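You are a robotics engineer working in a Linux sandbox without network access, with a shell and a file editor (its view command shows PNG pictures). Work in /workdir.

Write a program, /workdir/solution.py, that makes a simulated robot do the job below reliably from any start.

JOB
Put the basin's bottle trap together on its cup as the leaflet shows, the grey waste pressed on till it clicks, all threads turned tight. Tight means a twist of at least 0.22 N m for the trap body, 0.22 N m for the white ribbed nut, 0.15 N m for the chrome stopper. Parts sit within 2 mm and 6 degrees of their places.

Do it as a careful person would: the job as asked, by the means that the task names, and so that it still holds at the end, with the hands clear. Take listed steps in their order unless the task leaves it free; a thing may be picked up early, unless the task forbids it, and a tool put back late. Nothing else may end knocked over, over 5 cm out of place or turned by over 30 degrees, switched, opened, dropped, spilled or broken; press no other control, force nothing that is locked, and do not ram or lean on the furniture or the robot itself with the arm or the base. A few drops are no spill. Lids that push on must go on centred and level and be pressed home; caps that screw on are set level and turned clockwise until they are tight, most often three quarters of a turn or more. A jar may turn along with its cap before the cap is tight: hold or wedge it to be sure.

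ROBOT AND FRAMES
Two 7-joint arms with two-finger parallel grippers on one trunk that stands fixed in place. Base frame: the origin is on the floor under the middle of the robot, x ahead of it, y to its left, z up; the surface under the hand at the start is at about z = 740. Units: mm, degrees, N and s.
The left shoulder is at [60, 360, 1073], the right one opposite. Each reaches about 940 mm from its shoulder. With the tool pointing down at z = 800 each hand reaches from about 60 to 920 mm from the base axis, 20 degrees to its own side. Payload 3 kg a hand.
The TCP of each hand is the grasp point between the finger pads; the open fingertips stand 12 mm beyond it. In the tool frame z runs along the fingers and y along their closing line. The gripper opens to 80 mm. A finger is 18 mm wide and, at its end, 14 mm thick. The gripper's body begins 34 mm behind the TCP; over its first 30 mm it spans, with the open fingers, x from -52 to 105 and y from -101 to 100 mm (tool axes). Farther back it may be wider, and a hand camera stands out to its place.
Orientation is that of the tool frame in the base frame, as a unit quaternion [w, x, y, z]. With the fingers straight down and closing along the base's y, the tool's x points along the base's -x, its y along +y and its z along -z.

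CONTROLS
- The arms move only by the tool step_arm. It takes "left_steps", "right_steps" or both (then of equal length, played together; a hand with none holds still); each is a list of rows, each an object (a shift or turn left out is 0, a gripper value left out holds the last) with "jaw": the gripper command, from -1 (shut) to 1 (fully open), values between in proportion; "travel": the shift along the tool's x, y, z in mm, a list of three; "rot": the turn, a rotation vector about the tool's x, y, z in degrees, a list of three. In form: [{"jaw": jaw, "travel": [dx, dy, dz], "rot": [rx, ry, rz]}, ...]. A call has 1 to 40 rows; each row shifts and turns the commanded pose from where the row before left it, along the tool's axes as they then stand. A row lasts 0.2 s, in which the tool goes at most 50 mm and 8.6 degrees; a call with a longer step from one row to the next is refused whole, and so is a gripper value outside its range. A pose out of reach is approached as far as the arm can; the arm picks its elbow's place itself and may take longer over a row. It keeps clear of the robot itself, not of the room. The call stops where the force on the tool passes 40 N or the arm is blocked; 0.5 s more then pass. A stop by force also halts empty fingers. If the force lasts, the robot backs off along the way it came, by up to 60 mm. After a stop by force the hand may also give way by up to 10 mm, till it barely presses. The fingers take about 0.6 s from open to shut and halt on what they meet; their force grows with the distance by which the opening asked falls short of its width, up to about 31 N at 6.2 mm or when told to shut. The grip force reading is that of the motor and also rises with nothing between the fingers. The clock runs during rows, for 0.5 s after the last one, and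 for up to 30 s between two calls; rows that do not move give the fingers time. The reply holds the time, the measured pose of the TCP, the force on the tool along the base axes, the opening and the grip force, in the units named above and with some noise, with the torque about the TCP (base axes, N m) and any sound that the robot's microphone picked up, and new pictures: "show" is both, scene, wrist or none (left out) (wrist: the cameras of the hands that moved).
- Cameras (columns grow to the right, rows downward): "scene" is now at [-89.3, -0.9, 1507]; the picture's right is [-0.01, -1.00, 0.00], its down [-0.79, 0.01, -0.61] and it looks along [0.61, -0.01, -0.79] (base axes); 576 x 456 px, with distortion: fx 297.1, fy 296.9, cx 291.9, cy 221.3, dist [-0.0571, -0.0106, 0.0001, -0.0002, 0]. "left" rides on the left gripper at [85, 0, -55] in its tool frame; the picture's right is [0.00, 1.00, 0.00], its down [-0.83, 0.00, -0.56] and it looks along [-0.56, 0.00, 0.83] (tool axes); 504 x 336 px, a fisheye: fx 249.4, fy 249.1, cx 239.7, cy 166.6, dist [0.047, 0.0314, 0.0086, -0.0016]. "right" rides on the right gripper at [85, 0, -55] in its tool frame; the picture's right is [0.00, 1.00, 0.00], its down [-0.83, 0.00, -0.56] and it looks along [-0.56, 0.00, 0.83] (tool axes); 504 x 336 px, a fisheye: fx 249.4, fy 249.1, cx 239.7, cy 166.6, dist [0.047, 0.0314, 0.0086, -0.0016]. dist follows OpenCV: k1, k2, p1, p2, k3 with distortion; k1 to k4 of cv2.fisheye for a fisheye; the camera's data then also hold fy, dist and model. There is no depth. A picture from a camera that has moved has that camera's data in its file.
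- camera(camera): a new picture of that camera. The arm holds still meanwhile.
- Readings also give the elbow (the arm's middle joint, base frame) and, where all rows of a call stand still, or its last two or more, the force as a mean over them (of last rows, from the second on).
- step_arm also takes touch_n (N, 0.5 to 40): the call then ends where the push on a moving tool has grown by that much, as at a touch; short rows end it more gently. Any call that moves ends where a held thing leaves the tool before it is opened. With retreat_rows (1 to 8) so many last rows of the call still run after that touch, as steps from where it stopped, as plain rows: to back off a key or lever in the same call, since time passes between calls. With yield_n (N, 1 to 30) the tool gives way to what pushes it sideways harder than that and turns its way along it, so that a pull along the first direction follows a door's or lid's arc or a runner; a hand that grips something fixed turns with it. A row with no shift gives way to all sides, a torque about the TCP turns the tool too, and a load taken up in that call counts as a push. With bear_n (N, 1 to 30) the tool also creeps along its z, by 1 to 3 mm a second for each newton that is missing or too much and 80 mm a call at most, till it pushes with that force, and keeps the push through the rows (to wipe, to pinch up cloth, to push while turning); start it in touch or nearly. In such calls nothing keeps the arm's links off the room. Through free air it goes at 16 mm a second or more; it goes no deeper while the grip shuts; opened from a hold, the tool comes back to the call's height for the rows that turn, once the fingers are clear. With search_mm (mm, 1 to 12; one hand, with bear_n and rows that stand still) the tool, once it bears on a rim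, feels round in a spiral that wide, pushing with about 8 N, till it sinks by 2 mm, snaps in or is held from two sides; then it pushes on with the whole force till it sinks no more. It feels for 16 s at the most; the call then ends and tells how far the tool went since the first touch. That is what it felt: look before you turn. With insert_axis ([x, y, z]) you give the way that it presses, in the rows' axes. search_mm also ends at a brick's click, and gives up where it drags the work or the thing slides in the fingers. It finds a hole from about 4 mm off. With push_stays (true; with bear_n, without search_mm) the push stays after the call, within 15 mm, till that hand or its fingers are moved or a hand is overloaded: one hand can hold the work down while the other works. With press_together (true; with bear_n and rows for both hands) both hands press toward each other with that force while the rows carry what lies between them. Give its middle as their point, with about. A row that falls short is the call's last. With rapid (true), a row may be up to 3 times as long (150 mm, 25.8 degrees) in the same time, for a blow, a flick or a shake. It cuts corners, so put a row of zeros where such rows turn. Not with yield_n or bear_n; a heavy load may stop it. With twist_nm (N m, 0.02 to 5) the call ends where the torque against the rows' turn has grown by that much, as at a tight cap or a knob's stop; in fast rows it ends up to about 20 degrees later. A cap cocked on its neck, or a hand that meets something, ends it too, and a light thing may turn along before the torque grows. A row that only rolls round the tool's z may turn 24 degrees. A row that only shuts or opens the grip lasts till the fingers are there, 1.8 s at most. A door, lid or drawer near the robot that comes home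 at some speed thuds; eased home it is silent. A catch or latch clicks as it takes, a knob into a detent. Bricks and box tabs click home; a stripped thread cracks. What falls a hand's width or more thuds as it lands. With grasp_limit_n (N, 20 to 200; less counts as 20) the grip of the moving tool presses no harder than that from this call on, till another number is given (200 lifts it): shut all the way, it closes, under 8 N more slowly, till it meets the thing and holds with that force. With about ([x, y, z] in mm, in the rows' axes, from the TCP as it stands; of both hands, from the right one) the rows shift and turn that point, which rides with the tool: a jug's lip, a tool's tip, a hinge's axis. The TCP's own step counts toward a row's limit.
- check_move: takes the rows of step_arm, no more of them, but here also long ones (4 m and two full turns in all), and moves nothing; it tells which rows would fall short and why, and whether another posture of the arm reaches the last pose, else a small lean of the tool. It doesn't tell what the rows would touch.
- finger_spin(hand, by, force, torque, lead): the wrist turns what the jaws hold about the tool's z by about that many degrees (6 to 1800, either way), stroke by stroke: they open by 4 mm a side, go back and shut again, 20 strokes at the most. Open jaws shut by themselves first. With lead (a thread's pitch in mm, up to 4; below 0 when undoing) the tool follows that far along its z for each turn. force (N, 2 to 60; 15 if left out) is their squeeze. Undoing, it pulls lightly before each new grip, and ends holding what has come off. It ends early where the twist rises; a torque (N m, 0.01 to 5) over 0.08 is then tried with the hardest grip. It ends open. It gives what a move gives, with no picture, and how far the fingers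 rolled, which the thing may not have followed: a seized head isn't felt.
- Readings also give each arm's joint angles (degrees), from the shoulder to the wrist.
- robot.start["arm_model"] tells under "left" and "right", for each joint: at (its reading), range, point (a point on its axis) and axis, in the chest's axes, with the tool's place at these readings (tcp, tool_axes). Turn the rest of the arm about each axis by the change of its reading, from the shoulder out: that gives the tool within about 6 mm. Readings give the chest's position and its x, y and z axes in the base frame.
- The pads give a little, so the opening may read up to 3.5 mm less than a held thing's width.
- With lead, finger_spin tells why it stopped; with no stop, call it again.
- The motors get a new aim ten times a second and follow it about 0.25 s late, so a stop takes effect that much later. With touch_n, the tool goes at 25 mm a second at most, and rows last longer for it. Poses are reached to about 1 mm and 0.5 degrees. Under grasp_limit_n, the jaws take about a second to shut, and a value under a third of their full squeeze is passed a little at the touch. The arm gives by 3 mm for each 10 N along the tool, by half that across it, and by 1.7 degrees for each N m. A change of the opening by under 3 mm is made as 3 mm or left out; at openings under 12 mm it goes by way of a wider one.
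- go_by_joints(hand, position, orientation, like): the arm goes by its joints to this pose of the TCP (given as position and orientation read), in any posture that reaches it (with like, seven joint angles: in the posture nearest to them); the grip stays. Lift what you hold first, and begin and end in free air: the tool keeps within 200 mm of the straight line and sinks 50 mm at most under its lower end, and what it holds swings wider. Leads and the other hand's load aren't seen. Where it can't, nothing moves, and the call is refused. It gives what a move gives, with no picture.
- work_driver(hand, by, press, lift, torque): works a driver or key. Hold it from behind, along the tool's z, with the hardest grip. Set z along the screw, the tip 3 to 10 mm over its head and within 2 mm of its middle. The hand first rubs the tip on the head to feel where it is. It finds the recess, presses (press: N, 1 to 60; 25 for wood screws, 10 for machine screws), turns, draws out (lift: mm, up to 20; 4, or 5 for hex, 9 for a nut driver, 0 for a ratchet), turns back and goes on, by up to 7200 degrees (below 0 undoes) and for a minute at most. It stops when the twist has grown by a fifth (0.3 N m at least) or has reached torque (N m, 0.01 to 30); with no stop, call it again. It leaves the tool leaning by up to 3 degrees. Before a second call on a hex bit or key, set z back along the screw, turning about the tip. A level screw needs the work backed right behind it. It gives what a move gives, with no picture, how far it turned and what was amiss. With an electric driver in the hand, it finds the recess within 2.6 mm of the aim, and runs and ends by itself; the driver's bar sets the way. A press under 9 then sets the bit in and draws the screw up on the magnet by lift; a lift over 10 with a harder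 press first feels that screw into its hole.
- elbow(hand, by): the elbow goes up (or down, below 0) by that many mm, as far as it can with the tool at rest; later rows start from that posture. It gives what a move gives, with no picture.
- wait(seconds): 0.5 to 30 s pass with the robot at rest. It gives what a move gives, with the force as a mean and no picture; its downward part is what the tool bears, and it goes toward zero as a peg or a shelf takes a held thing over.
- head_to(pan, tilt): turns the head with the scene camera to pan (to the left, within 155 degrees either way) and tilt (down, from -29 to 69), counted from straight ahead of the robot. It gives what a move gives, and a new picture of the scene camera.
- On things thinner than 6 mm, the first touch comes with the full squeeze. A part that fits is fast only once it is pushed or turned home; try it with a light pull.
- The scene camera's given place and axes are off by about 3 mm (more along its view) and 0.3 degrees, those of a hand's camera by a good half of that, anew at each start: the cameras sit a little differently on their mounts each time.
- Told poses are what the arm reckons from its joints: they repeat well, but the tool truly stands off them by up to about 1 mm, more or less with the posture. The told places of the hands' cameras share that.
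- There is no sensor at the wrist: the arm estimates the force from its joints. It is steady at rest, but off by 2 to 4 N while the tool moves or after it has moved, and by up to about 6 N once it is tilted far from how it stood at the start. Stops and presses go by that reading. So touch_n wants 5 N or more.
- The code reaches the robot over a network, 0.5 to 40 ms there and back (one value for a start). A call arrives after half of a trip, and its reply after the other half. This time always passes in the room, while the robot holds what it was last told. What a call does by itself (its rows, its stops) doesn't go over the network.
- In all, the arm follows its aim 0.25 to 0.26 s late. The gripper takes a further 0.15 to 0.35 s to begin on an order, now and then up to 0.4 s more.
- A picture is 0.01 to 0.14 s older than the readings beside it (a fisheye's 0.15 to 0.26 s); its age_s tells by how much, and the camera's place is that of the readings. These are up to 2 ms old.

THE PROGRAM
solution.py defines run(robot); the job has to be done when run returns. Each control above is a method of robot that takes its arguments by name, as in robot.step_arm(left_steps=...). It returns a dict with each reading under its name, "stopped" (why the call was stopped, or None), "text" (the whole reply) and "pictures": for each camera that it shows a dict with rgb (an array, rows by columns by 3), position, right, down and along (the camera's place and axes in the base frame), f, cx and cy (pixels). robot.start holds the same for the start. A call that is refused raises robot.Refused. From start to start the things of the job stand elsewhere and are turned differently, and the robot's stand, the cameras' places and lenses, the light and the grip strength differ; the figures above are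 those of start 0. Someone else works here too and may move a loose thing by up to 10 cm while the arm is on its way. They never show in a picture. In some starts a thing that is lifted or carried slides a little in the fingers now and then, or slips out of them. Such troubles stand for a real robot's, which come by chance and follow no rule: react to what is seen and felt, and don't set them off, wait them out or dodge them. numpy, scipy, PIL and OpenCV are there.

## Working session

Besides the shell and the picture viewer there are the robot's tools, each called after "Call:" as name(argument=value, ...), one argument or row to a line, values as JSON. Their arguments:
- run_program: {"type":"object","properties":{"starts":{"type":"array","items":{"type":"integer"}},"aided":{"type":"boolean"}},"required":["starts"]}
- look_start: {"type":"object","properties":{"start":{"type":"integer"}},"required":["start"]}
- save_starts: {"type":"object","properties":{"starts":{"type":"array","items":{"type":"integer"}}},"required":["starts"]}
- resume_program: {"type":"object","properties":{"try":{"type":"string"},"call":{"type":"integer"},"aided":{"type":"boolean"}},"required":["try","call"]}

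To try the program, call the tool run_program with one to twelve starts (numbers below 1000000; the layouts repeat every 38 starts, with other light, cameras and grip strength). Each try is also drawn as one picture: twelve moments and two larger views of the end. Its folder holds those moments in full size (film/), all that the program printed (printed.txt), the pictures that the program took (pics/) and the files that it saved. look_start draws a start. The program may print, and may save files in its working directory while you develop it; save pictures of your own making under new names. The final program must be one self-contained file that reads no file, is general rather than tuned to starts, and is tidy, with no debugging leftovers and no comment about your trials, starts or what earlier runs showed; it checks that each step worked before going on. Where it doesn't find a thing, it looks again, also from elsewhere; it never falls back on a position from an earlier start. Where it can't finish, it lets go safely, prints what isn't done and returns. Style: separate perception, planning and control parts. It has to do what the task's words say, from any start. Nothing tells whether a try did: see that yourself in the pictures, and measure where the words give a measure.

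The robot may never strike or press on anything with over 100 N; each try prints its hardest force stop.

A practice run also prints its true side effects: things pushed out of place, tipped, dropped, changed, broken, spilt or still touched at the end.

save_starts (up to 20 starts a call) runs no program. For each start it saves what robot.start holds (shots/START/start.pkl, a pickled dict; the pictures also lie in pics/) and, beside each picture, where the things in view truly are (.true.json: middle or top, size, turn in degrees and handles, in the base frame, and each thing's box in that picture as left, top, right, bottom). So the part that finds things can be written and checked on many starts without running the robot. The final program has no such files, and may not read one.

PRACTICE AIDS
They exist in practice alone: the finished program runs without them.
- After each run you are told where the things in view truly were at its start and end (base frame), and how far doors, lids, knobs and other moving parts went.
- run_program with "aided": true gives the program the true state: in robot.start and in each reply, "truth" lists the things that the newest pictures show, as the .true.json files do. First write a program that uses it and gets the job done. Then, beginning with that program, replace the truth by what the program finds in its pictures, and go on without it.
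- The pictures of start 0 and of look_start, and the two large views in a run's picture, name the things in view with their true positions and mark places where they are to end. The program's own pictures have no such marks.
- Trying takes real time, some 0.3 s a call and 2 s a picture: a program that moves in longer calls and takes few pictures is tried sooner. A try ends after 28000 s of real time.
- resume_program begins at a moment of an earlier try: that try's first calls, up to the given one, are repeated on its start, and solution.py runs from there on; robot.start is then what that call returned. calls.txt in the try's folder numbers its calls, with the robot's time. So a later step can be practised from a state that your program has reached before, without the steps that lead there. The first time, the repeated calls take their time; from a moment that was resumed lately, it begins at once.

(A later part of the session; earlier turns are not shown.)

Call:
run_program(
  starts=[112,113,114,115,116,117,118,119,120,121,122,123],
)

```text
start 112: the program did not end by itself; ended at 42 s after 22 calls; force stops 0; side effects: none; picture: runs/061_start112/film.png
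truly, at the start (base frame, mm): trap cup middle [562.0, 155.0, 776.0], turned -77.0 degrees; red seal middle [557.0, 312.0, 760.0], turned -77.0 degrees; chrome pipe middle [718.0, 159.0, 796.0], turned -119.0 degrees; blue washer middle [701.0, -12.0, 754.0], turned -168.0 degrees; black gasket middle [782.0, -58.0, 761.0], turned -77.0 degrees; chrome strainer middle [732.0, 257.0, 756.0], turned -166.0 degrees; trap body middle [637.0, 494.0, 775.0], turned -120.0 degrees; white ribbed nut middle [719.0, 420.0, 761.0], turned -68.0 degrees; grey waste middle [531.0, 16.0, 770.0], turned 83.0 degrees; chrome stopper middle [836.0, -9.0, 762.0], turned -87.0 degrees; trap parts board middle [658.0, 180.0, 749.0], turned -77.0 degrees
truly, at the end (base frame, mm): trap cup middle [562.0, 155.0, 776.0], turned -77.0 degrees; red seal middle [557.0, 312.0, 760.0], turned -77.0 degrees; chrome pipe middle [718.0, 159.0, 796.0], turned -119.0 degrees; blue washer middle [701.0, -12.0, 754.0], turned -168.0 degrees; black gasket middle [782.0, -58.0, 761.0], turned -77.0 degrees; chrome strainer middle [732.0, 257.0, 756.0], turned -166.0 degrees; trap body middle [637.0, 494.0, 775.0], turned -120.0 degrees; white ribbed nut middle [719.0, 420.0, 761.0], turned -68.0 degrees; grey waste middle [531.0, 16.0, 770.0], turned 83.0 degrees; chrome stopper middle [836.0, -9.0, 762.0], turned -87.0 degrees; trap parts board middle [658.0, 180.0, 749.0], turned -77.0 degrees

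start 113: the program ran to its end; ended at 1636 s after 772 calls; force stops 0; side effects: none; picture: runs/061_start113/film.png
truly, at the start (base frame, mm): trap cup middle [544.0, -227.0, 776.0], turned -15.0 degrees; red seal middle [571.0, -62.0, 760.0], turned -95.0 degrees; chrome pipe middle [608.0, -443.0, 796.0], turned -22.0 degrees; blue washer middle [692.0, -126.0, 754.0], turned -87.0 degrees; black gasket middle [672.0, -483.0, 761.0], turned -95.0 degrees; chrome strainer middle [795.0, -12.0, 753.0], turned 103.0 degrees; trap body middle [673.0, 37.0, 775.0], turned -49.0 degrees; white ribbed nut middle [481.0, -64.0, 756.0], turned -117.0 degrees; grey waste middle [445.0, -456.0, 770.0], turned 12.0 degrees; chrome stopper middle [633.0, -339.0, 762.0], turned 144.0 degrees; trap parts board middle [627.0, -218.0, 749.0], turned -95.0 degrees
truly, at the end (base frame, mm): trap cup middle [547.0, -189.0, 776.0], turned -94.0 degrees; red seal middle [547.0, -190.0, 788.0], turned -112.0 degrees; chrome pipe middle [547.0, -189.0, 877.0], turned 173.0 degrees; black gasket middle [547.0, -189.0, 937.0], turned 0.0 degrees; chrome strainer middle [547.0, -189.0, 938.0], turned -141.0 degrees; trap body middle [560.0, -198.0, 833.0], turned -35.0 degrees; white ribbed nut middle [547.0, -189.0, 877.0], turned -99.0 degrees; grey waste middle [547.0, -189.0, 930.0], turned -177.0 degrees; chrome stopper middle [547.0, -189.0, 956.0], turned 13.0 degrees
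While fitting the blue washer: the right hand was stopped: stopped in row 7 (right hand): the held thing left the tool; the commanded pose is now the measured one.
While fitting the white ribbed nut: the left hand was stopped: stopped in row 9 (left hand): the held thing left the tool; the commanded pose is now the measured one.
The trap is put together.

start 114: the program ran to its end; ended at 1467 s after 779 calls; force stops 1, the hardest at 40 N; side effects: none; picture: runs/061_start114/film.png
truly, at the start (base frame, mm): trap cup middle [539.0, -2.0, 776.0], turned -110.0 degrees; red seal middle [440.0, 163.0, 760.0], turned -84.0 degrees; chrome pipe middle [354.0, 48.0, 786.0], turned 3.0 degrees; blue washer middle [464.0, -305.0, 754.0], turned 38.0 degrees; black gasket middle [619.0, -231.0, 761.0], turned -84.0 degrees; chrome strainer middle [579.0, 98.0, 756.0], turned 99.0 degrees; trap body middle [421.0, 367.0, 767.0], turned 9.0 degrees; white ribbed nut middle [466.0, 247.0, 761.0], turned -176.0 degrees; grey waste middle [638.0, -52.0, 775.0], turned -110.0 degrees; chrome stopper middle [529.0, -144.0, 762.0], turned 76.0 degrees; trap leaflet middle [854.0, -34.0, 873.0], turned -85.0 degrees; trap parts board middle [524.0, 21.0, 749.0], turned -84.0 degrees
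truly, at the end (base frame, mm): trap cup middle [446.0, -18.0, 776.0], turned 164.0 degrees; red seal middle [446.0, -19.0, 788.0], turned -141.0 degrees; chrome pipe middle [446.0, -18.0, 877.0], turned -104.0 degrees; black gasket middle [446.0, -17.0, 937.0], turned 26.0 degrees; chrome strainer middle [446.0, -18.0, 938.0], turned 40.0 degrees; trap body middle [438.0, -5.0, 833.0], turned 122.0 degrees; white ribbed nut middle [446.0, -18.0, 877.0], turned 137.0 degrees; grey waste middle [446.0, -18.0, 930.0], turned -46.0 degrees; chrome stopper middle [446.0, -18.0, 956.0], turned -91.0 degrees
While fitting the black gasket: the right hand was stopped: stopped in row 2 (right hand): the held thing left the tool; the commanded pose is now the measured one.
While fitting the chrome strainer: the left hand was stopped: stopped in row 8 (left hand): the held thing left the tool; the commanded pose is now the measured one.
The trap is put together.

start 115: the program ran to its end; ended at 1543 s after 798 calls; force stops 0; side effects: none; picture: runs/061_start115/film.png
truly, at the start (base frame, mm): trap cup middle [614.0, 134.0, 776.0], turned -133.0 degrees; red seal middle [554.0, 245.0, 760.0], turned -79.0 degrees; chrome pipe middle [573.0, -62.0, 796.0], turned 2.0 degrees; blue washer middle [782.0, 224.0, 751.0], turned 52.0 degrees; black gasket middle [766.0, -132.0, 761.0], turned -79.0 degrees; chrome strainer middle [678.0, 248.0, 756.0], turned -45.0 degrees; trap body middle [702.0, 384.0, 775.0], turned 25.0 degrees; white ribbed nut middle [543.0, 448.0, 756.0], turned -41.0 degrees; grey waste middle [833.0, 29.0, 769.0], turned 101.0 degrees; chrome stopper middle [702.0, 131.0, 762.0], turned 26.0 degrees; trap parts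 board middle [650.0, 110.0, 749.0], turned -79.0 degrees
truly, at the end (base frame, mm): trap cup middle [670.0, -13.0, 776.0], turned 133.0 degrees; red seal middle [670.0, -14.0, 788.0], turned -133.0 degrees; chrome pipe middle [670.0, -13.0, 877.0], turned -178.0 degrees; black gasket middle [670.0, -13.0, 937.0], turned 71.0 degrees; chrome strainer middle [671.0, -13.0, 938.0], turned 3.0 degrees; trap body middle [683.0, -22.0, 833.0], turned -32.0 degrees; white ribbed nut middle [670.0, -13.0, 877.0], turned -41.0 degrees; grey waste middle [670.0, -13.0, 930.0], turned 153.0 degrees; chrome stopper middle [670.0, -13.0, 956.0], turned -67.0 degrees
While fitting the trap body: the left hand was stopped: stopped in row 7 (left hand): the held thing left the tool; the commanded pose is now the measured one.
While fitting the white ribbed nut: the white ribbed nut no longer lies as it did.
The trap is put together.

start 116: the program ran to its end; ended at 1690 s after 797 calls; force stops 0; side effects: none; picture: runs/061_start116/film.png
truly, at the start (base frame, mm): trap cup middle [675.0, 121.0, 776.0], turned 145.0 degrees; red seal middle [575.0, 238.0, 760.0], turned -82.0 degrees; chrome pipe middle [537.0, 17.0, 796.0], turned 50.0 degrees; blue washer middle [578.0, -99.0, 754.0], turned -128.0 degrees; black gasket middle [768.0, -150.0, 761.0], turned -82.0 degrees; chrome strainer middle [766.0, 195.0, 756.0], turned -151.0 degrees; trap body middle [794.0, 311.0, 771.0], turned 41.0 degrees; white ribbed nut middle [526.0, 392.0, 761.0], turned -169.0 degrees; grey waste middle [792.0, -62.0, 775.0], turned -78.0 degrees; chrome stopper middle [499.0, 137.0, 752.0], turned 3.0 degrees; trap parts board middle [664.0, 99.0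, 749.0], turned -82.0 degrees
truly, at the end (base frame, mm): trap cup middle [653.0, 33.0, 776.0], turned 139.0 degrees; red seal middle [653.0, 33.0, 788.0], turned -140.0 degrees; chrome pipe middle [653.0, 33.0, 877.0], turned -110.0 degrees; black gasket middle [652.0, 32.0, 937.0], turned 158.0 degrees; chrome strainer middle [652.0, 33.0, 938.0], turned -29.0 degrees; trap body middle [661.0, 45.0, 833.0], turned 56.0 degrees; white ribbed nut middle [653.0, 33.0, 877.0], turned 150.0 degrees; grey waste middle [653.0, 33.0, 930.0], turned 97.0 degrees; chrome stopper middle [653.0, 33.0, 956.0], turned 55.0 degrees
While fitting the blue washer: the blue washer caught on the rim.
The trap is put together.

start 117: the program ran to its end; ended at 1696 s after 784 calls; force stops 0; side effects: none; picture: runs/061_start117/film.png
truly, at the start (base frame, mm): trap cup middle [477.0, 63.0, 776.0], turned 126.0 degrees; red seal middle [483.0, 271.0, 760.0], turned -87.0 degrees; chrome pipe middle [590.0, 284.0, 796.0], turned -17.0 degrees; blue washer middle [650.0, -215.0, 750.0], turned -25.0 degrees; black gasket middle [646.0, -131.0, 761.0], turned -87.0 degrees; chrome strainer middle [672.0, 207.0, 756.0], turned -124.0 degrees; trap body middle [672.0, 373.0, 775.0], turned 105.0 degrees; white ribbed nut middle [450.0, 153.0, 761.0], turned -61.0 degrees; grey waste middle [679.0, 92.0, 775.0], turned -130.0 degrees; chrome stopper middle [472.0, 402.0, 762.0], turned -126.0 degrees; trap parts board middle [562.0, 125.0, 749.0], turned -87.0 degrees
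truly, at the end (base frame, mm): trap cup middle [503.0, 19.0, 776.0], turned 132.0 degrees; red seal middle [503.0, 19.0, 788.0], turned -60.0 degrees; chrome pipe middle [503.0, 19.0, 877.0], turned -120.0 degrees; black gasket middle [503.0, 18.0, 937.0], turned 175.0 degrees; chrome strainer middle [503.0, 19.0, 938.0], turned -1.0 degrees; trap body middle [511.0, 32.0, 833.0], turned 60.0 degrees; white ribbed nut middle [503.0, 19.0, 877.0], turned 7.0 degrees; grey waste middle [503.0, 19.0, 930.0], turned 130.0 degrees; chrome stopper middle [503.0, 19.0, 956.0], turned -86.0 degrees
While fitting the trap cup: the left hand was stopped: stopped in row 7 (left hand): the held thing left the tool; the commanded pose is now the measured one.
While fitting the chrome pipe: the left hand was stopped: stopped in row 3 (left hand): the held thing left the tool; the commanded pose is now the measured one.
The trap is put together.

start 118: the program ran to its end; ended at 1388 s after 761 calls; force stops 0; side effects: none; picture: runs/061_start118/film.png
truly, at the start (base frame, mm): trap cup middle [612.0, 93.0, 776.0], turned -123.0 degrees; red seal middle [517.0, 220.0, 760.0], turned -83.0 degrees; chrome pipe middle [778.0, -32.0, 786.0], turned 78.0 degrees; blue washer middle [743.0, 82.0, 754.0], turned -72.0 degrees; black gasket middle [708.0, -170.0, 761.0], turned -83.0 degrees; chrome strainer middle [464.0, 30.0, 753.0], turned -9.0 degrees; trap body middle [581.0, 321.0, 775.0], turned 101.0 degrees; white ribbed nut middle [437.0, 397.0, 757.0], turned 26.0 degrees; grey waste middle [550.0, -187.0, 775.0], turned 150.0 degrees; chrome stopper middle [666.0, -10.0, 762.0], turned -123.0 degrees; trap parts board middle [606.0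, 80.0, 749.0], turned -83.0 degrees; trap leaflet middle [925.0, 149.0, 873.0], turned -90.0 degrees
truly, at the end (base frame, mm): trap cup middle [582.0, 114.0, 776.0], turned -22.0 degrees; red seal middle [583.0, 114.0, 788.0], turned 8.0 degrees; chrome pipe middle [582.0, 114.0, 877.0], turned 115.0 degrees; black gasket middle [582.0, 113.0, 937.0], turned -175.0 degrees; chrome strainer middle [583.0, 114.0, 938.0], turned 78.0 degrees; trap body middle [569.0, 121.0, 833.0], turned 153.0 degrees; white ribbed nut middle [582.0, 114.0, 877.0], turned -133.0 degrees; grey waste middle [582.0, 114.0, 930.0], turned -12.0 degrees; chrome stopper middle [582.0, 114.0, 956.0], turned 166.0 degrees
The trap is put together.

start 119: the program ran to its end; ended at 1582 s after 740 calls; force stops 0; side effects: none; picture: runs/061_start119/film.png
truly, at the start (base frame, mm): trap cup middle [642.0, -154.0, 776.0], turned 148.0 degrees; red seal middle [580.0, -23.0, 760.0], turned -98.0 degrees; chrome pipe middle [766.0, -129.0, 796.0], turned 153.0 degrees; blue washer middle [451.0, -387.0, 751.0], turned -168.0 degrees; black gasket middle [666.0, -448.0, 761.0], turned -98.0 degrees; chrome strainer middle [809.0, 42.0, 752.0], turned 28.0 degrees; trap body middle [486.0, -123.0, 768.0], turned -4.0 degrees; white ribbed nut middle [705.0, 93.0, 761.0], turned 74.0 degrees; grey waste middle [615.0, -353.0, 775.0], turned -131.0 degrees; chrome stopper middle [743.0, -342.0, 762.0], turned 158.0 degrees; trap parts board middle [630.0, -181.0, 749.0], turned -98.0 degrees
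truly, at the end (base frame, mm): trap cup middle [615.0, -140.0, 776.0], turned 160.0 degrees; red seal middle [615.0, -140.0, 788.0], turned -60.0 degrees; chrome pipe middle [615.0, -140.0, 877.0], turned 124.0 degrees; black gasket middle [615.0, -140.0, 937.0], turned 92.0 degrees; chrome strainer middle [615.0, -140.0, 938.0], turned -49.0 degrees; trap body middle [601.0, -147.0, 833.0], turned -154.0 degrees; white ribbed nut middle [615.0, -140.0, 877.0], turned 147.0 degrees; grey waste middle [615.0, -140.0, 930.0], turned 80.0 degrees; chrome stopper middle [615.0, -140.0, 956.0], turned 152.0 degrees
The trap is put together.

start 120: the program ran to its end; ended at 1709 s after 725 calls; force stops 0; side effects: trap waste on the floor; picture: runs/061_start120/film.png
truly, at the start (base frame, mm): trap cup middle [641.0, 31.0, 776.0], turned 13.0 degrees; red seal middle [640.0, 172.0, 760.0], turned -89.0 degrees; chrome pipe middle [819.0, 146.0, 796.0], turned 53.0 degrees; blue washer middle [875.0, -272.0, 750.0], turned -170.0 degrees; black gasket middle [790.0, -234.0, 761.0], turned -89.0 degrees; chrome strainer middle [785.0, 328.0, 756.0], turned -97.0 degrees; trap body middle [866.0, 58.0, 768.0], turned -160.0 degrees; white ribbed nut middle [640.0, 337.0, 761.0], turned 68.0 degrees; grey waste middle [587.0, -200.0, 775.0], turned -28.0 degrees; chrome stopper middle [668.0, -183.0, 762.0], turned 48.0 degrees; trap parts board middle [713.0, 24.0, 749.0], turned -89.0 degrees
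truly, at the end (base frame, mm): trap cup middle [689.0, 6.0, 776.0], turned -166.0 degrees; red seal middle [689.0, 6.0, 788.0], turned 146.0 degrees; chrome pipe middle [690.0, 6.0, 877.0], turned -110.0 degrees; black gasket middle [790.0, -234.0, 761.0], turned -89.0 degrees; chrome strainer middle [785.0, 328.0, 756.0], turned -97.0 degrees; trap body middle [704.0, 11.0, 833.0], turned 21.0 degrees; white ribbed nut middle [689.0, 6.0, 877.0], turned -114.0 degrees; grey waste middle [-444.0, -318.0, 21.0], turned -99.0 degrees; chrome stopper middle [668.0, -183.0, 762.0], turned 48.0 degrees
While fitting the trap body: the right hand was stopped: stopped in row 5 (right hand): the held thing left the tool; the commanded pose is now the measured one.
While fitting the chrome pipe: the left hand was stopped: stopped in row 8 (left hand): the held thing left the tool; the commanded pose is now the measured one.
While fitting the grey waste: the left hand was stopped: stopped in row 8 (left hand): the held thing left the tool; the commanded pose is now the measured one.
While fitting the grey waste: the grey waste is nowhere to be seen.
While fitting the grey waste: the grey waste is nowhere to be seen.
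While fitting the grey waste: there is no free way for the left hand.
While fitting the grey waste: there is no free way for the left hand.
While fitting the grey waste: there is no free way for the left hand.
While fitting the grey waste: there is no free way for the left hand.
While fitting the grey waste: there is no free way for the left hand.
While fitting the grey waste: there is no free way for the left hand.
While fitting the grey waste: there is no free way for the left hand.
While fitting the grey waste: there is no free way for the left hand.
While fitting the grey waste: there is no free way for the left hand.
Stopped, because the grey waste could not be fitted. Not fitted: grey waste, black gasket, chrome strainer, chrome stopper.
While withdrawing: there is no free way for the left hand.

start 121: the program ran to its end; ended at 2576 s after 1152 calls; force stops 1, the hardest at 48 N; side effects: none; picture: runs/061_start121/film.png
truly, at the start (base frame, mm): trap cup middle [659.0, -43.0, 776.0], turned 99.0 degrees; red seal middle [604.0, 65.0, 760.0], turned -91.0 degrees; chrome pipe middle [632.0, -239.0, 796.0], turned -38.0 degrees; blue washer middle [730.0, -45.0, 754.0], turned 66.0 degrees; black gasket middle [736.0, -347.0, 761.0], turned -91.0 degrees; chrome strainer middle [828.0, -279.0, 747.0], turned 143.0 degrees; trap body middle [641.0, 237.0, 774.0], turned -29.0 degrees; white ribbed nut middle [526.0, 75.0, 759.0], turned -91.0 degrees; grey waste middle [558.0, -378.0, 775.0], turned -87.0 degrees; chrome stopper middle [570.0, -200.0, 762.0], turned 30.0 degrees; trap parts board middle [671.0, -86.0, 749.0], turned -91.0 degrees
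truly, at the end (base frame, mm): trap cup middle [684.0, -122.0, 776.0], turned 93.0 degrees; red seal middle [684.0, -122.0, 788.0], turned -80.0 degrees; chrome pipe middle [684.0, -122.0, 877.0], turned 76.0 degrees; black gasket middle [684.0, -122.0, 937.0], turned 45.0 degrees; chrome strainer middle [683.0, -122.0, 938.0], turned -68.0 degrees; trap body middle [696.0, -113.0, 833.0], turned 34.0 degrees; white ribbed nut middle [684.0, -122.0, 877.0], turned 93.0 degrees; grey waste middle [684.0, -122.0, 930.0], turned -119.0 degrees; chrome stopper middle [684.0, -122.0, 956.0], turned -66.0 degrees
While fitting the red seal: the left hand was stopped: stopped in row 4 (left hand): the force on the tool passed its limit at 48 N (the readings are from after the stop); the commanded pose is now the measured one.
While fitting the red seal: the fingers shut to 9 mm on the red seal.
While fitting the red seal: the red seal is nowhere to be seen.
While fitting the grey waste: the right hand was stopped: stopped in row 5 (right hand): the held thing left the tool; the commanded pose is now the measured one.
While fitting the grey waste: the left hand was stopped: stopped in row 8 (left hand): the held thing left the tool; the commanded pose is now the measured one.
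While fitting the black gasket: the black gasket slipped out of the fingers.
The trap is put together.

start 122: the program ran to its end; ended at 1515 s after 726 calls; force stops 0; side effects: none; picture: runs/061_start122/film.png
truly, at the start (base frame, mm): trap cup middle [456.0, 202.0, 776.0], turned -11.0 degrees; red seal middle [432.0, 307.0, 760.0], turned -74.0 degrees; chrome pipe middle [604.0, 84.0, 796.0], turned -84.0 degrees; blue washer middle [464.0, 14.0, 754.0], turned 34.0 degrees; black gasket middle [682.0, -47.0, 761.0], turned -74.0 degrees; chrome strainer middle [541.0, 337.0, 756.0], turned -100.0 degrees; trap body middle [439.0, 490.0, 772.0], turned 132.0 degrees; white ribbed nut middle [353.0, 290.0, 758.0], turned 142.0 degrees; grey waste middle [555.0, -110.0, 775.0], turned -142.0 degrees; chrome stopper middle [382.0, 413.0, 762.0], turned -45.0 degrees; trap parts board middle [542.0, 183.0, 749.0], turned -74.0 degrees; trap leaflet middle [871.0, 347.0, 873.0], turned -69.0 degrees
truly, at the end (base frame, mm): trap cup middle [504.0, 176.0, 776.0], turned 14.0 degrees; red seal middle [505.0, 176.0, 788.0], turned -105.0 degrees; chrome pipe middle [504.0, 175.0, 877.0], turned -131.0 degrees; black gasket middle [504.0, 176.0, 937.0], turned -162.0 degrees; chrome strainer middle [505.0, 176.0, 938.0], turned -144.0 degrees; trap body middle [510.0, 190.0, 833.0], turned 69.0 degrees; white ribbed nut middle [504.0, 176.0, 877.0], turned 96.0 degrees; grey waste middle [504.0, 176.0, 930.0], turned 33.0 degrees; chrome stopper middle [504.0, 176.0, 956.0], turned 0.0 degrees
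The trap is put together.

start 123: the program ran to its end; ended at 1582 s after 770 calls; force stops 0; side effects: none; picture: runs/061_start123/film.png
truly, at the start (base frame, mm): trap cup middle [571.0, 76.0, 776.0], turned 141.0 degrees; red seal middle [466.0, 178.0, 760.0], turned -82.0 degrees; chrome pipe middle [726.0, -23.0, 786.0], turned -147.0 degrees; blue washer middle [732.0, -131.0, 751.0], turned 165.0 degrees; black gasket middle [663.0, -208.0, 761.0], turned -82.0 degrees; chrome strainer middle [401.0, 363.0, 751.0], turned -141.0 degrees; trap body middle [609.0, 337.0, 775.0], turned -158.0 degrees; white ribbed nut middle [429.0, 31.0, 761.0], turned -96.0 degrees; grey waste middle [513.0, -258.0, 775.0], turned 5.0 degrees; chrome stopper middle [524.0, 259.0, 762.0], turned -101.0 degrees; trap parts board middle [557.0, 39.0, 749.0], turned -82.0 degrees; trap leaflet middle [909.0, 56.0, 873.0], turned -86.0 degrees
truly, at the end (base frame, mm): trap cup middle [562.0, 0.0, 776.0], turned 138.0 degrees; red seal middle [562.0, 1.0, 788.0], turned -57.0 degrees; chrome pipe middle [562.0, 0.0, 877.0], turned -179.0 degrees; black gasket middle [561.0, 0.0, 937.0], turned 82.0 degrees; chrome strainer middle [562.0, 0.0, 938.0], turned 148.0 degrees; trap body middle [573.0, 11.0, 833.0], turned 43.0 degrees; white ribbed nut middle [562.0, 0.0, 877.0], turned -18.0 degrees; grey waste middle [562.0, 0.0, 930.0], turned 1.0 degrees; chrome stopper middle [562.0, 0.0, 956.0], turned -140.0 degrees
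While fitting the trap cup: the trap cup no longer lies as it did.
The trap is put together.
```

```bash
cd /workdir && ls && wc -l src/*.py solution.py && ls runs | tail -30 && cat runs/061_start112/printed.txt; tail -30 runs/061_start112/calls.txt; ls runs/061_start112 runs/061_start112/pics; free -m
```

```text
__pycache__
dev
pics
runs
shots
solution.py
src
start0
tab.py
tab2.py
v.png
v2.png
v3.png
   415 src/a_geometry.py
   251 src/b_perception.py
   251 src/b_search.py
   104 src/b_tracking.py
   239 src/c_planning.py
   335 src/c_plans.py
   294 src/d_control.py
   549 src/e_job.py
  2429 solution.py
  4867 total
055_start74
055_start76
056_start54
057_start54
058_start54
059_start54
060_start100
060_start101
060_start102
060_start103
060_start104
060_start105
060_start106
060_start107
060_start108
060_start109
060_start110
060_start111
061_start112
061_start113
061_start114
061_start115
061_start116
061_start117
061_start118
061_start119
061_start120
061_start121
061_start122
061_start123
1 2.8 s go_by_joints
2 4.9 s go_by_joints
3 6.1 s head_to
4 9.1 s go_by_joints
5 9.8 s step_arm
6 14.7 s go_by_joints
7 15.4 s step_arm
8 18.4 s go_by_joints
9 21.3 s go_by_joints
10 23.9 s go_by_joints
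11 26.5 s go_by_joints
12 28.0 s step_arm
13 29.7 s go_by_joints
14 30.4 s step_arm
15 32.6 s go_by_joints
16 34.1 s step_arm
17 35.6 s go_by_joints
18 36.3 s step_arm
19 38.3 s go_by_joints
20 39.8 s step_arm
21 41.3 s go_by_joints
22 42.0 s step_arm
runs/061_start112:
calls.txt
film
film.png
pics
printed.txt
solution.py

runs/061_start112/pics:
000_left.json
000_left.png
000_right.json
000_right.png
000_scene.json
000_scene.png
003_scene.json
003_scene.png
005_right.json
005_right.png
008_right.json
008_right.png
015_left.json
015_left.png
017_left.json
017_left.png
020_left.json
020_left.png
022_left.json
022_left.png
025_left.json
025_left.png
027_left.json
027_left.png
               total        used        free      shared  buff/cache   available
Mem:            3984         368        3621          13         236        3615
Swap:              0           0           0
```

```bash
cd /workdir && cat runs/061_start120/printed.txt; echo ------; cat runs/061_start121/printed.txt; echo -----; cat runs/061_start114/printed.txt
```

```text
While fitting the trap body: the right hand was stopped: stopped in row 5 (right hand): the held thing left the tool; the commanded pose is now the measured one.
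While fitting the chrome pipe: the left hand was stopped: stopped in row 8 (left hand): the held thing left the tool; the commanded pose is now the measured one.
While fitting the grey waste: the left hand was stopped: stopped in row 8 (left hand): the held thing left the tool; the commanded pose is now the measured one.
While fitting the grey waste: the grey waste is nowhere to be seen.
While fitting the grey waste: the grey waste is nowhere to be seen.
While fitting the grey waste: there is no free way for the left hand.
While fitting the grey waste: there is no free way for the left hand.
While fitting the grey waste: there is no free way for the left hand.
While fitting the grey waste: there is no free way for the left hand.
While fitting the grey waste: there is no free way for the left hand.
While fitting the grey waste: there is no free way for the left hand.
While fitting the grey waste: there is no free way for the left hand.
While fitting the grey waste: there is no free way for the left hand.
While fitting the grey waste: there is no free way for the left hand.
Stopped, because the grey waste could not be fitted. Not fitted: grey waste, black gasket, chrome strainer, chrome stopper.
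While withdrawing: there is no free way for the left hand.
------
While fitting the red seal: the left hand was stopped: stopped in row 4 (left hand): the force on the tool passed its limit at 48 N (the readings are from after the stop); the commanded pose is now the measured one.
While fitting the red seal: the fingers shut to 9 mm on the red seal.
While fitting the red seal: the red seal is nowhere to be seen.
While fitting the grey waste: the right hand was stopped: stopped in row 5 (right hand): the held thing left the tool; the commanded pose is now the measured one.
While fitting the grey waste: the left hand was stopped: stopped in row 8 (left hand): the held thing left the tool; the commanded pose is now the measured one.
While fitting the black gasket: the black gasket slipped out of the fingers.
The trap is put together.
-----
While fitting the black gasket: the right hand was stopped: stopped in row 2 (right hand): the held thing left the tool; the commanded pose is now the measured one.
While fitting the chrome strainer: the left hand was stopped: stopped in row 8 (left hand): the held thing left the tool; the commanded pose is now the measured one.
The trap is put together.
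```

```bash
cd /workdir && cat src/a_geometry.py
```

```text
"""Puts a basin's bottle trap together on its cup with a two-armed robot.

The file has five parts: geometry and shapes, perception, planning, control, and
the job itself. Units are mm, degrees, N and N m. A pose is a 4x4 matrix (or a
stack of them), in the base frame unless it says otherwise.
"""
import contextlib
import copy
import functools
import itertools
from dataclasses import dataclass, replace

import cv2
import numpy as np
from scipy.spatial.transform import Rotation

# ======================================================================
# Geometry and shapes
# ======================================================================

X, Y, Z = np.eye(3)


class Trouble(Exception):
    """A step did not go as it should."""


def shift(x=0.0, y=0.0, z=0.0):
    pose = np.eye(4)
    pose[:3, 3] = x, y, z
    return pose


def turn(axis, degrees):
    pose = np.eye(4)
    pose[:3, :3] = cv2.Rodrigues(np.radians(degrees) * np.asarray(axis, float))[0]
    return pose


def moved(pose, offset):
    """The pose shifted along the base axes."""
    change = np.zeros(np.shape(offset)[:-1] + (4, 4))
    change[..., :3, 3] = offset
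    return pose + change


def placed(pose, position):
    """The pose with its origin put there."""
    return moved(pose, position - pose[:3, 3])


def spun(pose, axis, degrees, about):
    """The pose turned about a line through the point `about`."""
    return moved(turn(axis, degrees) @ moved(pose, -about), about)


def carry(pose, points):
    """Points of a frame, in the frame that `pose` is given in."""
    return points @ np.swapaxes(pose[..., :3, :3], -1, -2) + pose[..., None, :3, 3]


def inverse(pose):
    return np.linalg.inv(pose)


def norm(vectors):
    return np.linalg.norm(vectors, axis=-1)


def altitude(points):
    return points[..., 2]


def tilt_of(pose):
    """Angle between the pose's z and the vertical."""
    return np.degrees(np.arccos(np.clip(pose[..., 2, 2], -1, 1)))


def heading_of(vector):
    return np.degrees(np.arctan2(vector[1], vector[0]))


def axis_angle(first, second):
    """Angle between the z axes of two poses."""
    return tilt_of(inverse(first) @ second)


def levelled(pose):
    """The pose with its z turned upright by the shortest way."""
    side = np.cross(pose[:3, 2], Z)
    return spun(pose, side / (norm(side) + 1e-12), tilt_of(pose), pose[:3, 3])


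def steps(count):
    """Evenly spread angles round a circle."""
    return np.arange(count) * 360.0 / count


def circle(radius, z, count):
    angles = np.radians(steps(count))
    return np.c_[radius * np.cos(angles), radius * np.sin(angles), np.full(count, z)]


TOOL_DOWN = turn(Y, 180)


@dataclass
class Piece:
    """A solid of revolution about the z of `frame`.

    tubes: (inner radius, outer radius, bottom, top) of the stuff it is made of.
    rims: (radius, height) of the circles that show as edges in a picture.
    """
    frame: np.ndarray
    tubes: list
    rims: list


class Shape:
    """A rigid thing made of pieces; its origin is the middle of its foot."""

    def __init__(self, *pieces):
        self.pieces = pieces
        self.hull = np.vstack([
            carry(piece.frame, circle(outer, z, 16))
            for piece in pieces for _, outer, bottom, top in piece.tubes
            for z in np.linspace(bottom, top, 2 + int((top - bottom) / 25))])
        rims = [carry(piece.frame, circle(radius, z, 6 + int(radius * 1.2)))
                for piece in pieces for radius, z in piece.rims] or [np.zeros((0, 3))]
        self.rim_points = np.vstack(rims)
        self.rim_ways = np.vstack([(np.roll(rim, -1, 0) - np.roll(rim, 1, 0)) / 2 for rim in rims])
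        self.skin = np.vstack([
            carry(piece.frame, circle(radius, z, 12))
            for piece in pieces for inner, outer, bottom, top in piece.tubes
            for radius, z in [((inner + outer) / 2, bottom), ((inner + outer) / 2, top)]
            + [(outer, z) for z in np.arange(bottom + 6, top - 4, 16)]])
        self.height = self.hull[:, 2].max()
        self.middle = np.array([0, 0, self.height / 2])
        self.reach = norm(self.hull - self.middle).max()

    def topped(self, other, height):
        """This shape with another one sitting at that height."""
        return Shape(*self.pieces, *(Piece(shift(z=height) @ p.frame, p.tubes, p.rims)
                                     for p in other.pieces))

    def crown(self, depth=30):
        """The round top of this shape, down to that depth."""
        pieces = []
        for piece in self.pieces:
            cut = self.height - depth - piece.frame[2, 3]
            tubes = [(inner, outer, max(bottom, cut), top) for inner, outer, bottom, top in piece.tubes if top > cut]
            if tubes and tilt_of(piece.frame) < 1:
                pieces.append(Piece(piece.frame, tubes, [rim for rim in piece.rims if rim[1] > cut]))
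        return Shape(*pieces)

    def distance(self, points):
        """How far points (in the shape's frame) are from the stuff; 0 inside."""
        nearest = np.full(points.shape[:-1], np.inf)
        for piece in self.pieces:
            local = (points - piece.frame[:3, 3]) @ piece.frame[:3, :3]
            radius, z = np.hypot(local[..., 0], local[..., 1]), local[..., 2]
            for inner, outer, bottom, top in piece.tubes:
                across = np.maximum(np.maximum(inner - radius, radius - outer), 0)
                along = np.maximum(np.maximum(bottom - z, z - top), 0)
                nearest = np.minimum(nearest, np.hypot(across, along))
        return nearest

    def outline(self, eye):
        """Points on the edges that show from the eye, and the stretch of edge each stands for."""
        points, ways = [self.rim_points], [self.rim_ways]
        for piece in self.pieces:
            x, y, _ = (eye - piece.frame[:3, 3]) @ piece.frame[:3, :3]
            for _, outer, bottom, top in piece.tubes:
                count = int((top - bottom) / 4.5)
                if count > 1 and np.hypot(x, y) > outer + 1:
                    angles = np.arctan2(y, x) + np.repeat([-1, 1], count) * np.arccos(outer / np.hypot(x, y))
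                    heights = bottom + (top - bottom) * np.tile(np.arange(count) + 0.5, 2) / count
                    points.append(carry(piece.frame, np.c_[outer * np.cos(angles), outer * np.sin(angles), heights]))
                    ways.append(np.tile(piece.frame[:3, 2] * (top - bottom) / count, (2 * count, 1)))
        points, ways = np.vstack(points), np.vstack(ways)
        shown = ~self.hides(points, eye)
        return points[shown], ways[shown]

    def hides(self, points, eye, skin=0.25):
        """Which of the points the shape hides from the eye (both in its frame)."""
        hidden = np.zeros(len(points), bool)
        for piece in self.pieces:
            start = (points - piece.frame[:3, 3]) @ piece.frame[:3, :3]
            way = (eye - points) @ piece.frame[:3, :3] + 1e-9
            inner, outer, bottom, top = np.array(piece.tubes, float).T[:, :, None]
            enter = (bottom + skin - start[:, 2]) / way[:, 2]
            leave = (top - skin - start[:, 2]) / way[:, 2]
            first = np.maximum(np.minimum(enter, leave), 1.6 / norm(way))     # edges are rounded off
            last = np.minimum(np.maximum(enter, leave), 1)
            a = way[:, 0] ** 2 + way[:, 1] ** 2
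            b = start[:, 0] * way[:, 0] + start[:, 1] * way[:, 1]
            c = start[:, 0] ** 2 + start[:, 1] ** 2
            closest = np.minimum(np.maximum(-b / a, first), last)
            near, at_first, at_last = ((a * t + 2 * b) * t + c for t in (closest, first, last))
            walled = (np.maximum(at_first, at_last) > (inner + skin) ** 2) | (inner == 0)
            hidden |= ((first < last) & (near < (outer - skin) ** 2) & walled).any(0)
        return hidden


def round_shape(tubes, rims):
    return Shape(Piece(np.eye(4), tubes, rims))


SHAPES = {
    'cup': round_shape([(0, 27.1, 0, 3), (19.3, 27.1, 3, 36), (19.3, 22.4, 36, 52)],
                       [(27, 2.1), (26.9, 36.7), (22.45, 51.5), (19.35, 52.4)]),
    'seal': round_shape([(23, 27.4, 0, 5)], [(23.45, 0.7), (23.05, 4.3), (27.35, 0.5), (27.5, 4.9)]),
    'body': Shape(
        Piece(np.eye(4), [(23.4, 28.2, 0, 14.2), (0, 25.6, 14.2, 58.6), (0, 22, 58.6, 62.5), (16.2, 20.6, 62.5, 84)],
              [(28.3, 1.4), (24.4, 0), (27.95, 14.2), (25.6, 58.6), (21.5, 62.5), (20.5, 83.7), (16.2, 83.4)]),
        Piece(shift(z=36.5) @ turn(Y, 90), [(0, 17.4, 20, 44), (0, 21.2, 44, 57.5)],
              [(21, 44.3), (20.5, 57.5), (15.6, 57.5)])),
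    'pipe': round_shape([(13.2, 15.8, 0, 92)], [(13.25, 0), (13.25, 92.3), (15.9, 0.8), (16, 91.6)]),
    'washer': round_shape([(16.4, 20.3, 0, 9)], [(16.75, 1), (16.4, 8.1), (20.25, 0.3), (20.3, 9.1)]),
    'nut': round_shape([(21, 25.6, 0, 19), (16.3, 25.6, 19, 22)],
                       [(25.6, 1.5), (21.1, 1.5), (25.55, 21.4), (16.4, 22.45)]),
    'waste': round_shape([(16.5, 20.4, 0, 25), (16.5, 28, 25, 29), (16.5, 19.7, 29, 33), (0, 16.5, 18, 22),
                          (0, 4, 22, 50)],
                         [(20.5, 0.9), (16.6, 0), (27.9, 25.3), (28.05, 29), (19.7, 32.7), (16.5, 33.2), (3.3, 50.3)]),
    'gasket': round_shape([(20.6, 28, 0, 6)], [(20.6, 1.1), (20.6, 5.5), (28.2, 0.9), (27.95, 6)]),
    'strainer': round_shape([(4.2, 14, 0, 8.8), (4.2, 28.6, 8.8, 10.6), (4.2, 27, 10.6, 12)],
                            [(14, 0), (28.8, 9.6), (27.15, 12), (4.3, 12.2)]),
    'stopper': round_shape([(0, 10, 0, 12.5), (0, 18.1, 12.5, 22), (0, 8, 22, 24)],
                           [(4.2, 0.6), (10.15, 0), (17.9, 12.4), (18.15, 20.8), (17.6, 22)]),
}

# The tilts at which each part can rest on a level surface.
REST_TILTS = {'cup': (0, 90), 'seal': (0,), 'body': (0, 93), 'pipe': (0, 90), 'washer': (0,), 'nut': (0, 90, 180),
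              'waste': (0, 73, 138), 'gasket': (0,), 'strainer': (0, 31, 180), 'stopper': (0, 56, 171)}
ON_RAILS = ('seal', 'gasket')


@dataclass
class Part:
    """How a part is handled. The first three heights are of its foot over the cup's; the others count from its foot."""
    title: str
    meets: float              # where it first meets the trap
    lands: float              # where it stops when it is put on
    seat: float               # where it sits in the end
    grip: float               # height of the TCP in a straight grip
    pivot: float              # height about which a slanted grip is turned
    width: float              # finger gap when it is held
    aside: float = 0.0        # how far off its axis a ring is gripped by its wall
    soft: bool = False        # it squashes between the fingers
    press: tuple = None       # finger gap and height of the face for pressing it down
    pitch: float = None       # of its thread
    tight: float = None       # the twist that it must have
    spare_handles: tuple = ()  # other round places by which it can be moved

    @property
    def opening(self):
        return 16.0 if self.aside else self.width + (28 if self.soft else 16)

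    @property
    def ring(self):
        return self.soft or self.aside > 0


# In the leaflet's order.
PARTS = {
    'cup': Part('trap cup', 0, 0, 0, 30, 24, 53),
    'seal': Part('red seal', 52, 50.5, 36, 13.5, 4, 5, aside=24.2, press=(47, 5)),
    'body': Part('trap body', 52, 47, 41, 77, 73, 40.7, press=(24, 84), pitch=2.0, tight=0.22,
                 spare_handles=(shift(51, 0, 36.5) @ turn(Y, 90),)),
    'pipe': Part('chrome pipe', 125, 81, 81, 82, 76, 30.8, press=(14, 92),
                 spare_handles=(shift(z=46), shift(z=16))),
    'washer': Part('blue washer', 173, 169, 125, 16, 7, 5.5, aside=17.5, press=(34.5, 9)),
    'nut': Part('white ribbed nut', 173, 122, 116, 26, 17, 50, press=(38, 22), pitch=2.0, tight=0.22),
    'waste': Part('grey waste', 173, 160, 155, 29, 27, 54.6, press=(43, 29)),
    'gasket': Part('black gasket', 188, 188, 184, 12.5, 4, 40, soft=True, press=(43, 6)),
    'strainer': Part('chrome strainer', 205, 183, 182, 16, 10, 55, press=(24, 12)),
    'stopper': Part('chrome stopper', 205, 202, 194, 22, 17, 35.2, press=(18, 22), pitch=1.25, tight=0.15),
}


def by_girth(name):
    """How a part is handled when it is pinched across its whole girth, just to be moved."""
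    part, girth = PARTS[name], 2 * max(outer for _, outer, _, _ in SHAPES[name].pieces[0].tubes)
    return replace(part, aside=0.0, soft=part.ring, width=girth - (14 if part.ring else 3))


def by_foot(name):
    """How a part that lies upside down is handled."""
    return replace(PARTS[name], width=2 * SHAPES[name].pieces[0].tubes[0][1] - 1, grip=-4.5)


def built(name, with_it=True):
    """The shape of the trap when it is built up to this part."""
    shape = SHAPES['cup']
    for other in list(PARTS)[1:list(PARTS).index(name) + with_it]:
        shape = shape.topped(SHAPES[other], PARTS[other].seat)
    return shape


TABLE_Z = 740.0
BOARD_Z = 750.0
BOARD_HALF = np.array([140.0, 330.0])
BOARD_DOUBT = 4.0             # how far its edges may be from where they are seen
RAIL_Z = 758.0
RAILS = round_shape([(0, 33, 0, RAIL_Z - BOARD_Z)], [])
LEAFLET_HALF = 210.0          # half its width; its origin is the middle of its front edge
LEAFLET_TOP = np.array([135.0, 265.0])   # how far back and how high its upper edge is
LEAFLET_DEPTH = 193.0


def finger_balls(gap):
    """Balls (x, y, z, radius) in the tool frame that cover the fingers."""
    tips = [(x, out, z, 2) for x in (-7, 0, 7) for out in (2, 7.5, 13) for z in (10, 3, -4)]
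    shanks = [(x, out, z, 6) for x in (-4.5, 4.5) for out, z in ((14, -10), (19, -18), (20, -28), (8, -30))]
    finger = np.array(tips + shanks, float) + [0, gap / 2, 0, 0]
    return np.vstack([finger, finger * [1, -1, 1, 1]])


HAND_BALLS = np.array(
    [(x, y, -48, 14) for x in (-13, 0, 13) for y in np.linspace(-87, 87, 13)]      # front of the palm
    + [(0, y, -75, 31) for y in np.linspace(-72, 72, 7)]                           # back of the palm
    + [(-38, 0, -66, 18), (-38, 0, -84, 18)]                                       # cable box
    + [(88, 0, -60, 23), (55, 0, -80, 15)]                                         # camera and its stay
    + [(0, y, -122, 28) for y in (-60, 60)] + [(0, 0, -135, 50), (0, 0, -205, 60)],  # last two links
    float)


def hand_balls(gap):
    return np.vstack([finger_balls(gap), HAND_BALLS])


@dataclass
class Thing:
    shape: Shape
    pose: np.ndarray

    @property
    def middle(self):
        return carry(self.pose, self.shape.middle[None])[0]

    def distance(self, points):
        local = (points - self.pose[:3, 3]) @ self.pose[:3, :3]
        rough = norm(local - self.shape.middle) - self.shape.reach
        near = rough < 110
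        rough[near] = self.shape.distance(local[near])
        return rough

    def hides(self, points, eye, skin=0.25):
        local = carry(inverse(self.pose), np.vstack([points, eye]))
        return self.shape.hides(local[:-1], local[-1], skin)


class World:
    """Where everything is known to be."""

    def __init__(self):
        self.board = None
        self.leaflet = None
        self.wall = None          # how far to the right of the board's middle
        self.rails = []
        self.idle_arm = None      # balls round the arm that is not at work
        self.things = {}          # by name; 'cup' is the trap as far as it is built
        self.misgrips = []        # tool poses at which a grip on the present part went wrong

    def but_with(self, name, thing):
        """The world as it would be with a thing in another place or gone, and neither arm in the way."""
        world = copy.copy(self)
        world.things = {key: value for key, value in {**self.things, name: thing}.items() if value}
        world.idle_arm = None
        return world

    def past_board(self, points):
        """How far points lie outside the board's outline, seen from above; below 0 inside."""
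        local = (points - self.board[:3, 3]) @ self.board[:3, :2]
        return (abs(local) - BOARD_HALF).max(-1)

    def floor_at(self, points):
        return np.where(self.past_board(points) < 0, BOARD_Z, TABLE_Z)

    def floor_distance(self, points):
        distance = points[..., 2] - TABLE_Z
        if self.board is not None:
            distance = np.minimum(distance, np.maximum(self.past_board(points) - BOARD_DOUBT, points[..., 2] - BOARD_Z))
        for rails in self.rails:
            distance = np.minimum(distance, rails.distance(points))
        return distance

    def leaflet_distance(self, points):
        if self.leaflet is None:
            return np.full(points.shape[:-1], np.inf)
        back, side, up = np.moveaxis((points - self.leaflet[:3, 3]) @ self.leaflet[:3, :3], -1, 0)
        face = (up * LEAFLET_TOP[0] - back * LEAFLET_TOP[1]) / norm(LEAFLET_TOP)
        return np.max([face, abs(side) - LEAFLET_HALF, up - LEAFLET_TOP[1], back - LEAFLET_DEPTH], 0) - 10

    def wall_distance(self, points):
        return (points - self.board[:3, 3]) @ self.board[:3, 1] + self.wall

    def headroom(self, points):
        """How far points are above anything that may stand under them, seen or not."""
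        tops = np.full(points.shape[:-1], SHAPES['pipe'].height)
        if trap := self.things.get('cup'):
            tops = np.maximum(tops, trap.shape.height * (norm((points - trap.middle)[..., :2]) < 110))
        return points[..., 2] - BOARD_Z - tops

    def things_distance(self, points, but=()):
        distance = np.minimum(self.leaflet_distance(points), self.wall_distance(points))
        for *middle, radius in self.idle_arm if self.idle_arm is not None else ():
            distance = np.minimum(distance, norm(points - middle) - radius)
        for name, thing in self.things.items():
            if name not in but:
                distance = np.minimum(distance, thing.distance(points))
        return distance

    def distance(self, points, but=()):
        return np.minimum(self.floor_distance(points), self.things_distance(points, but))
```

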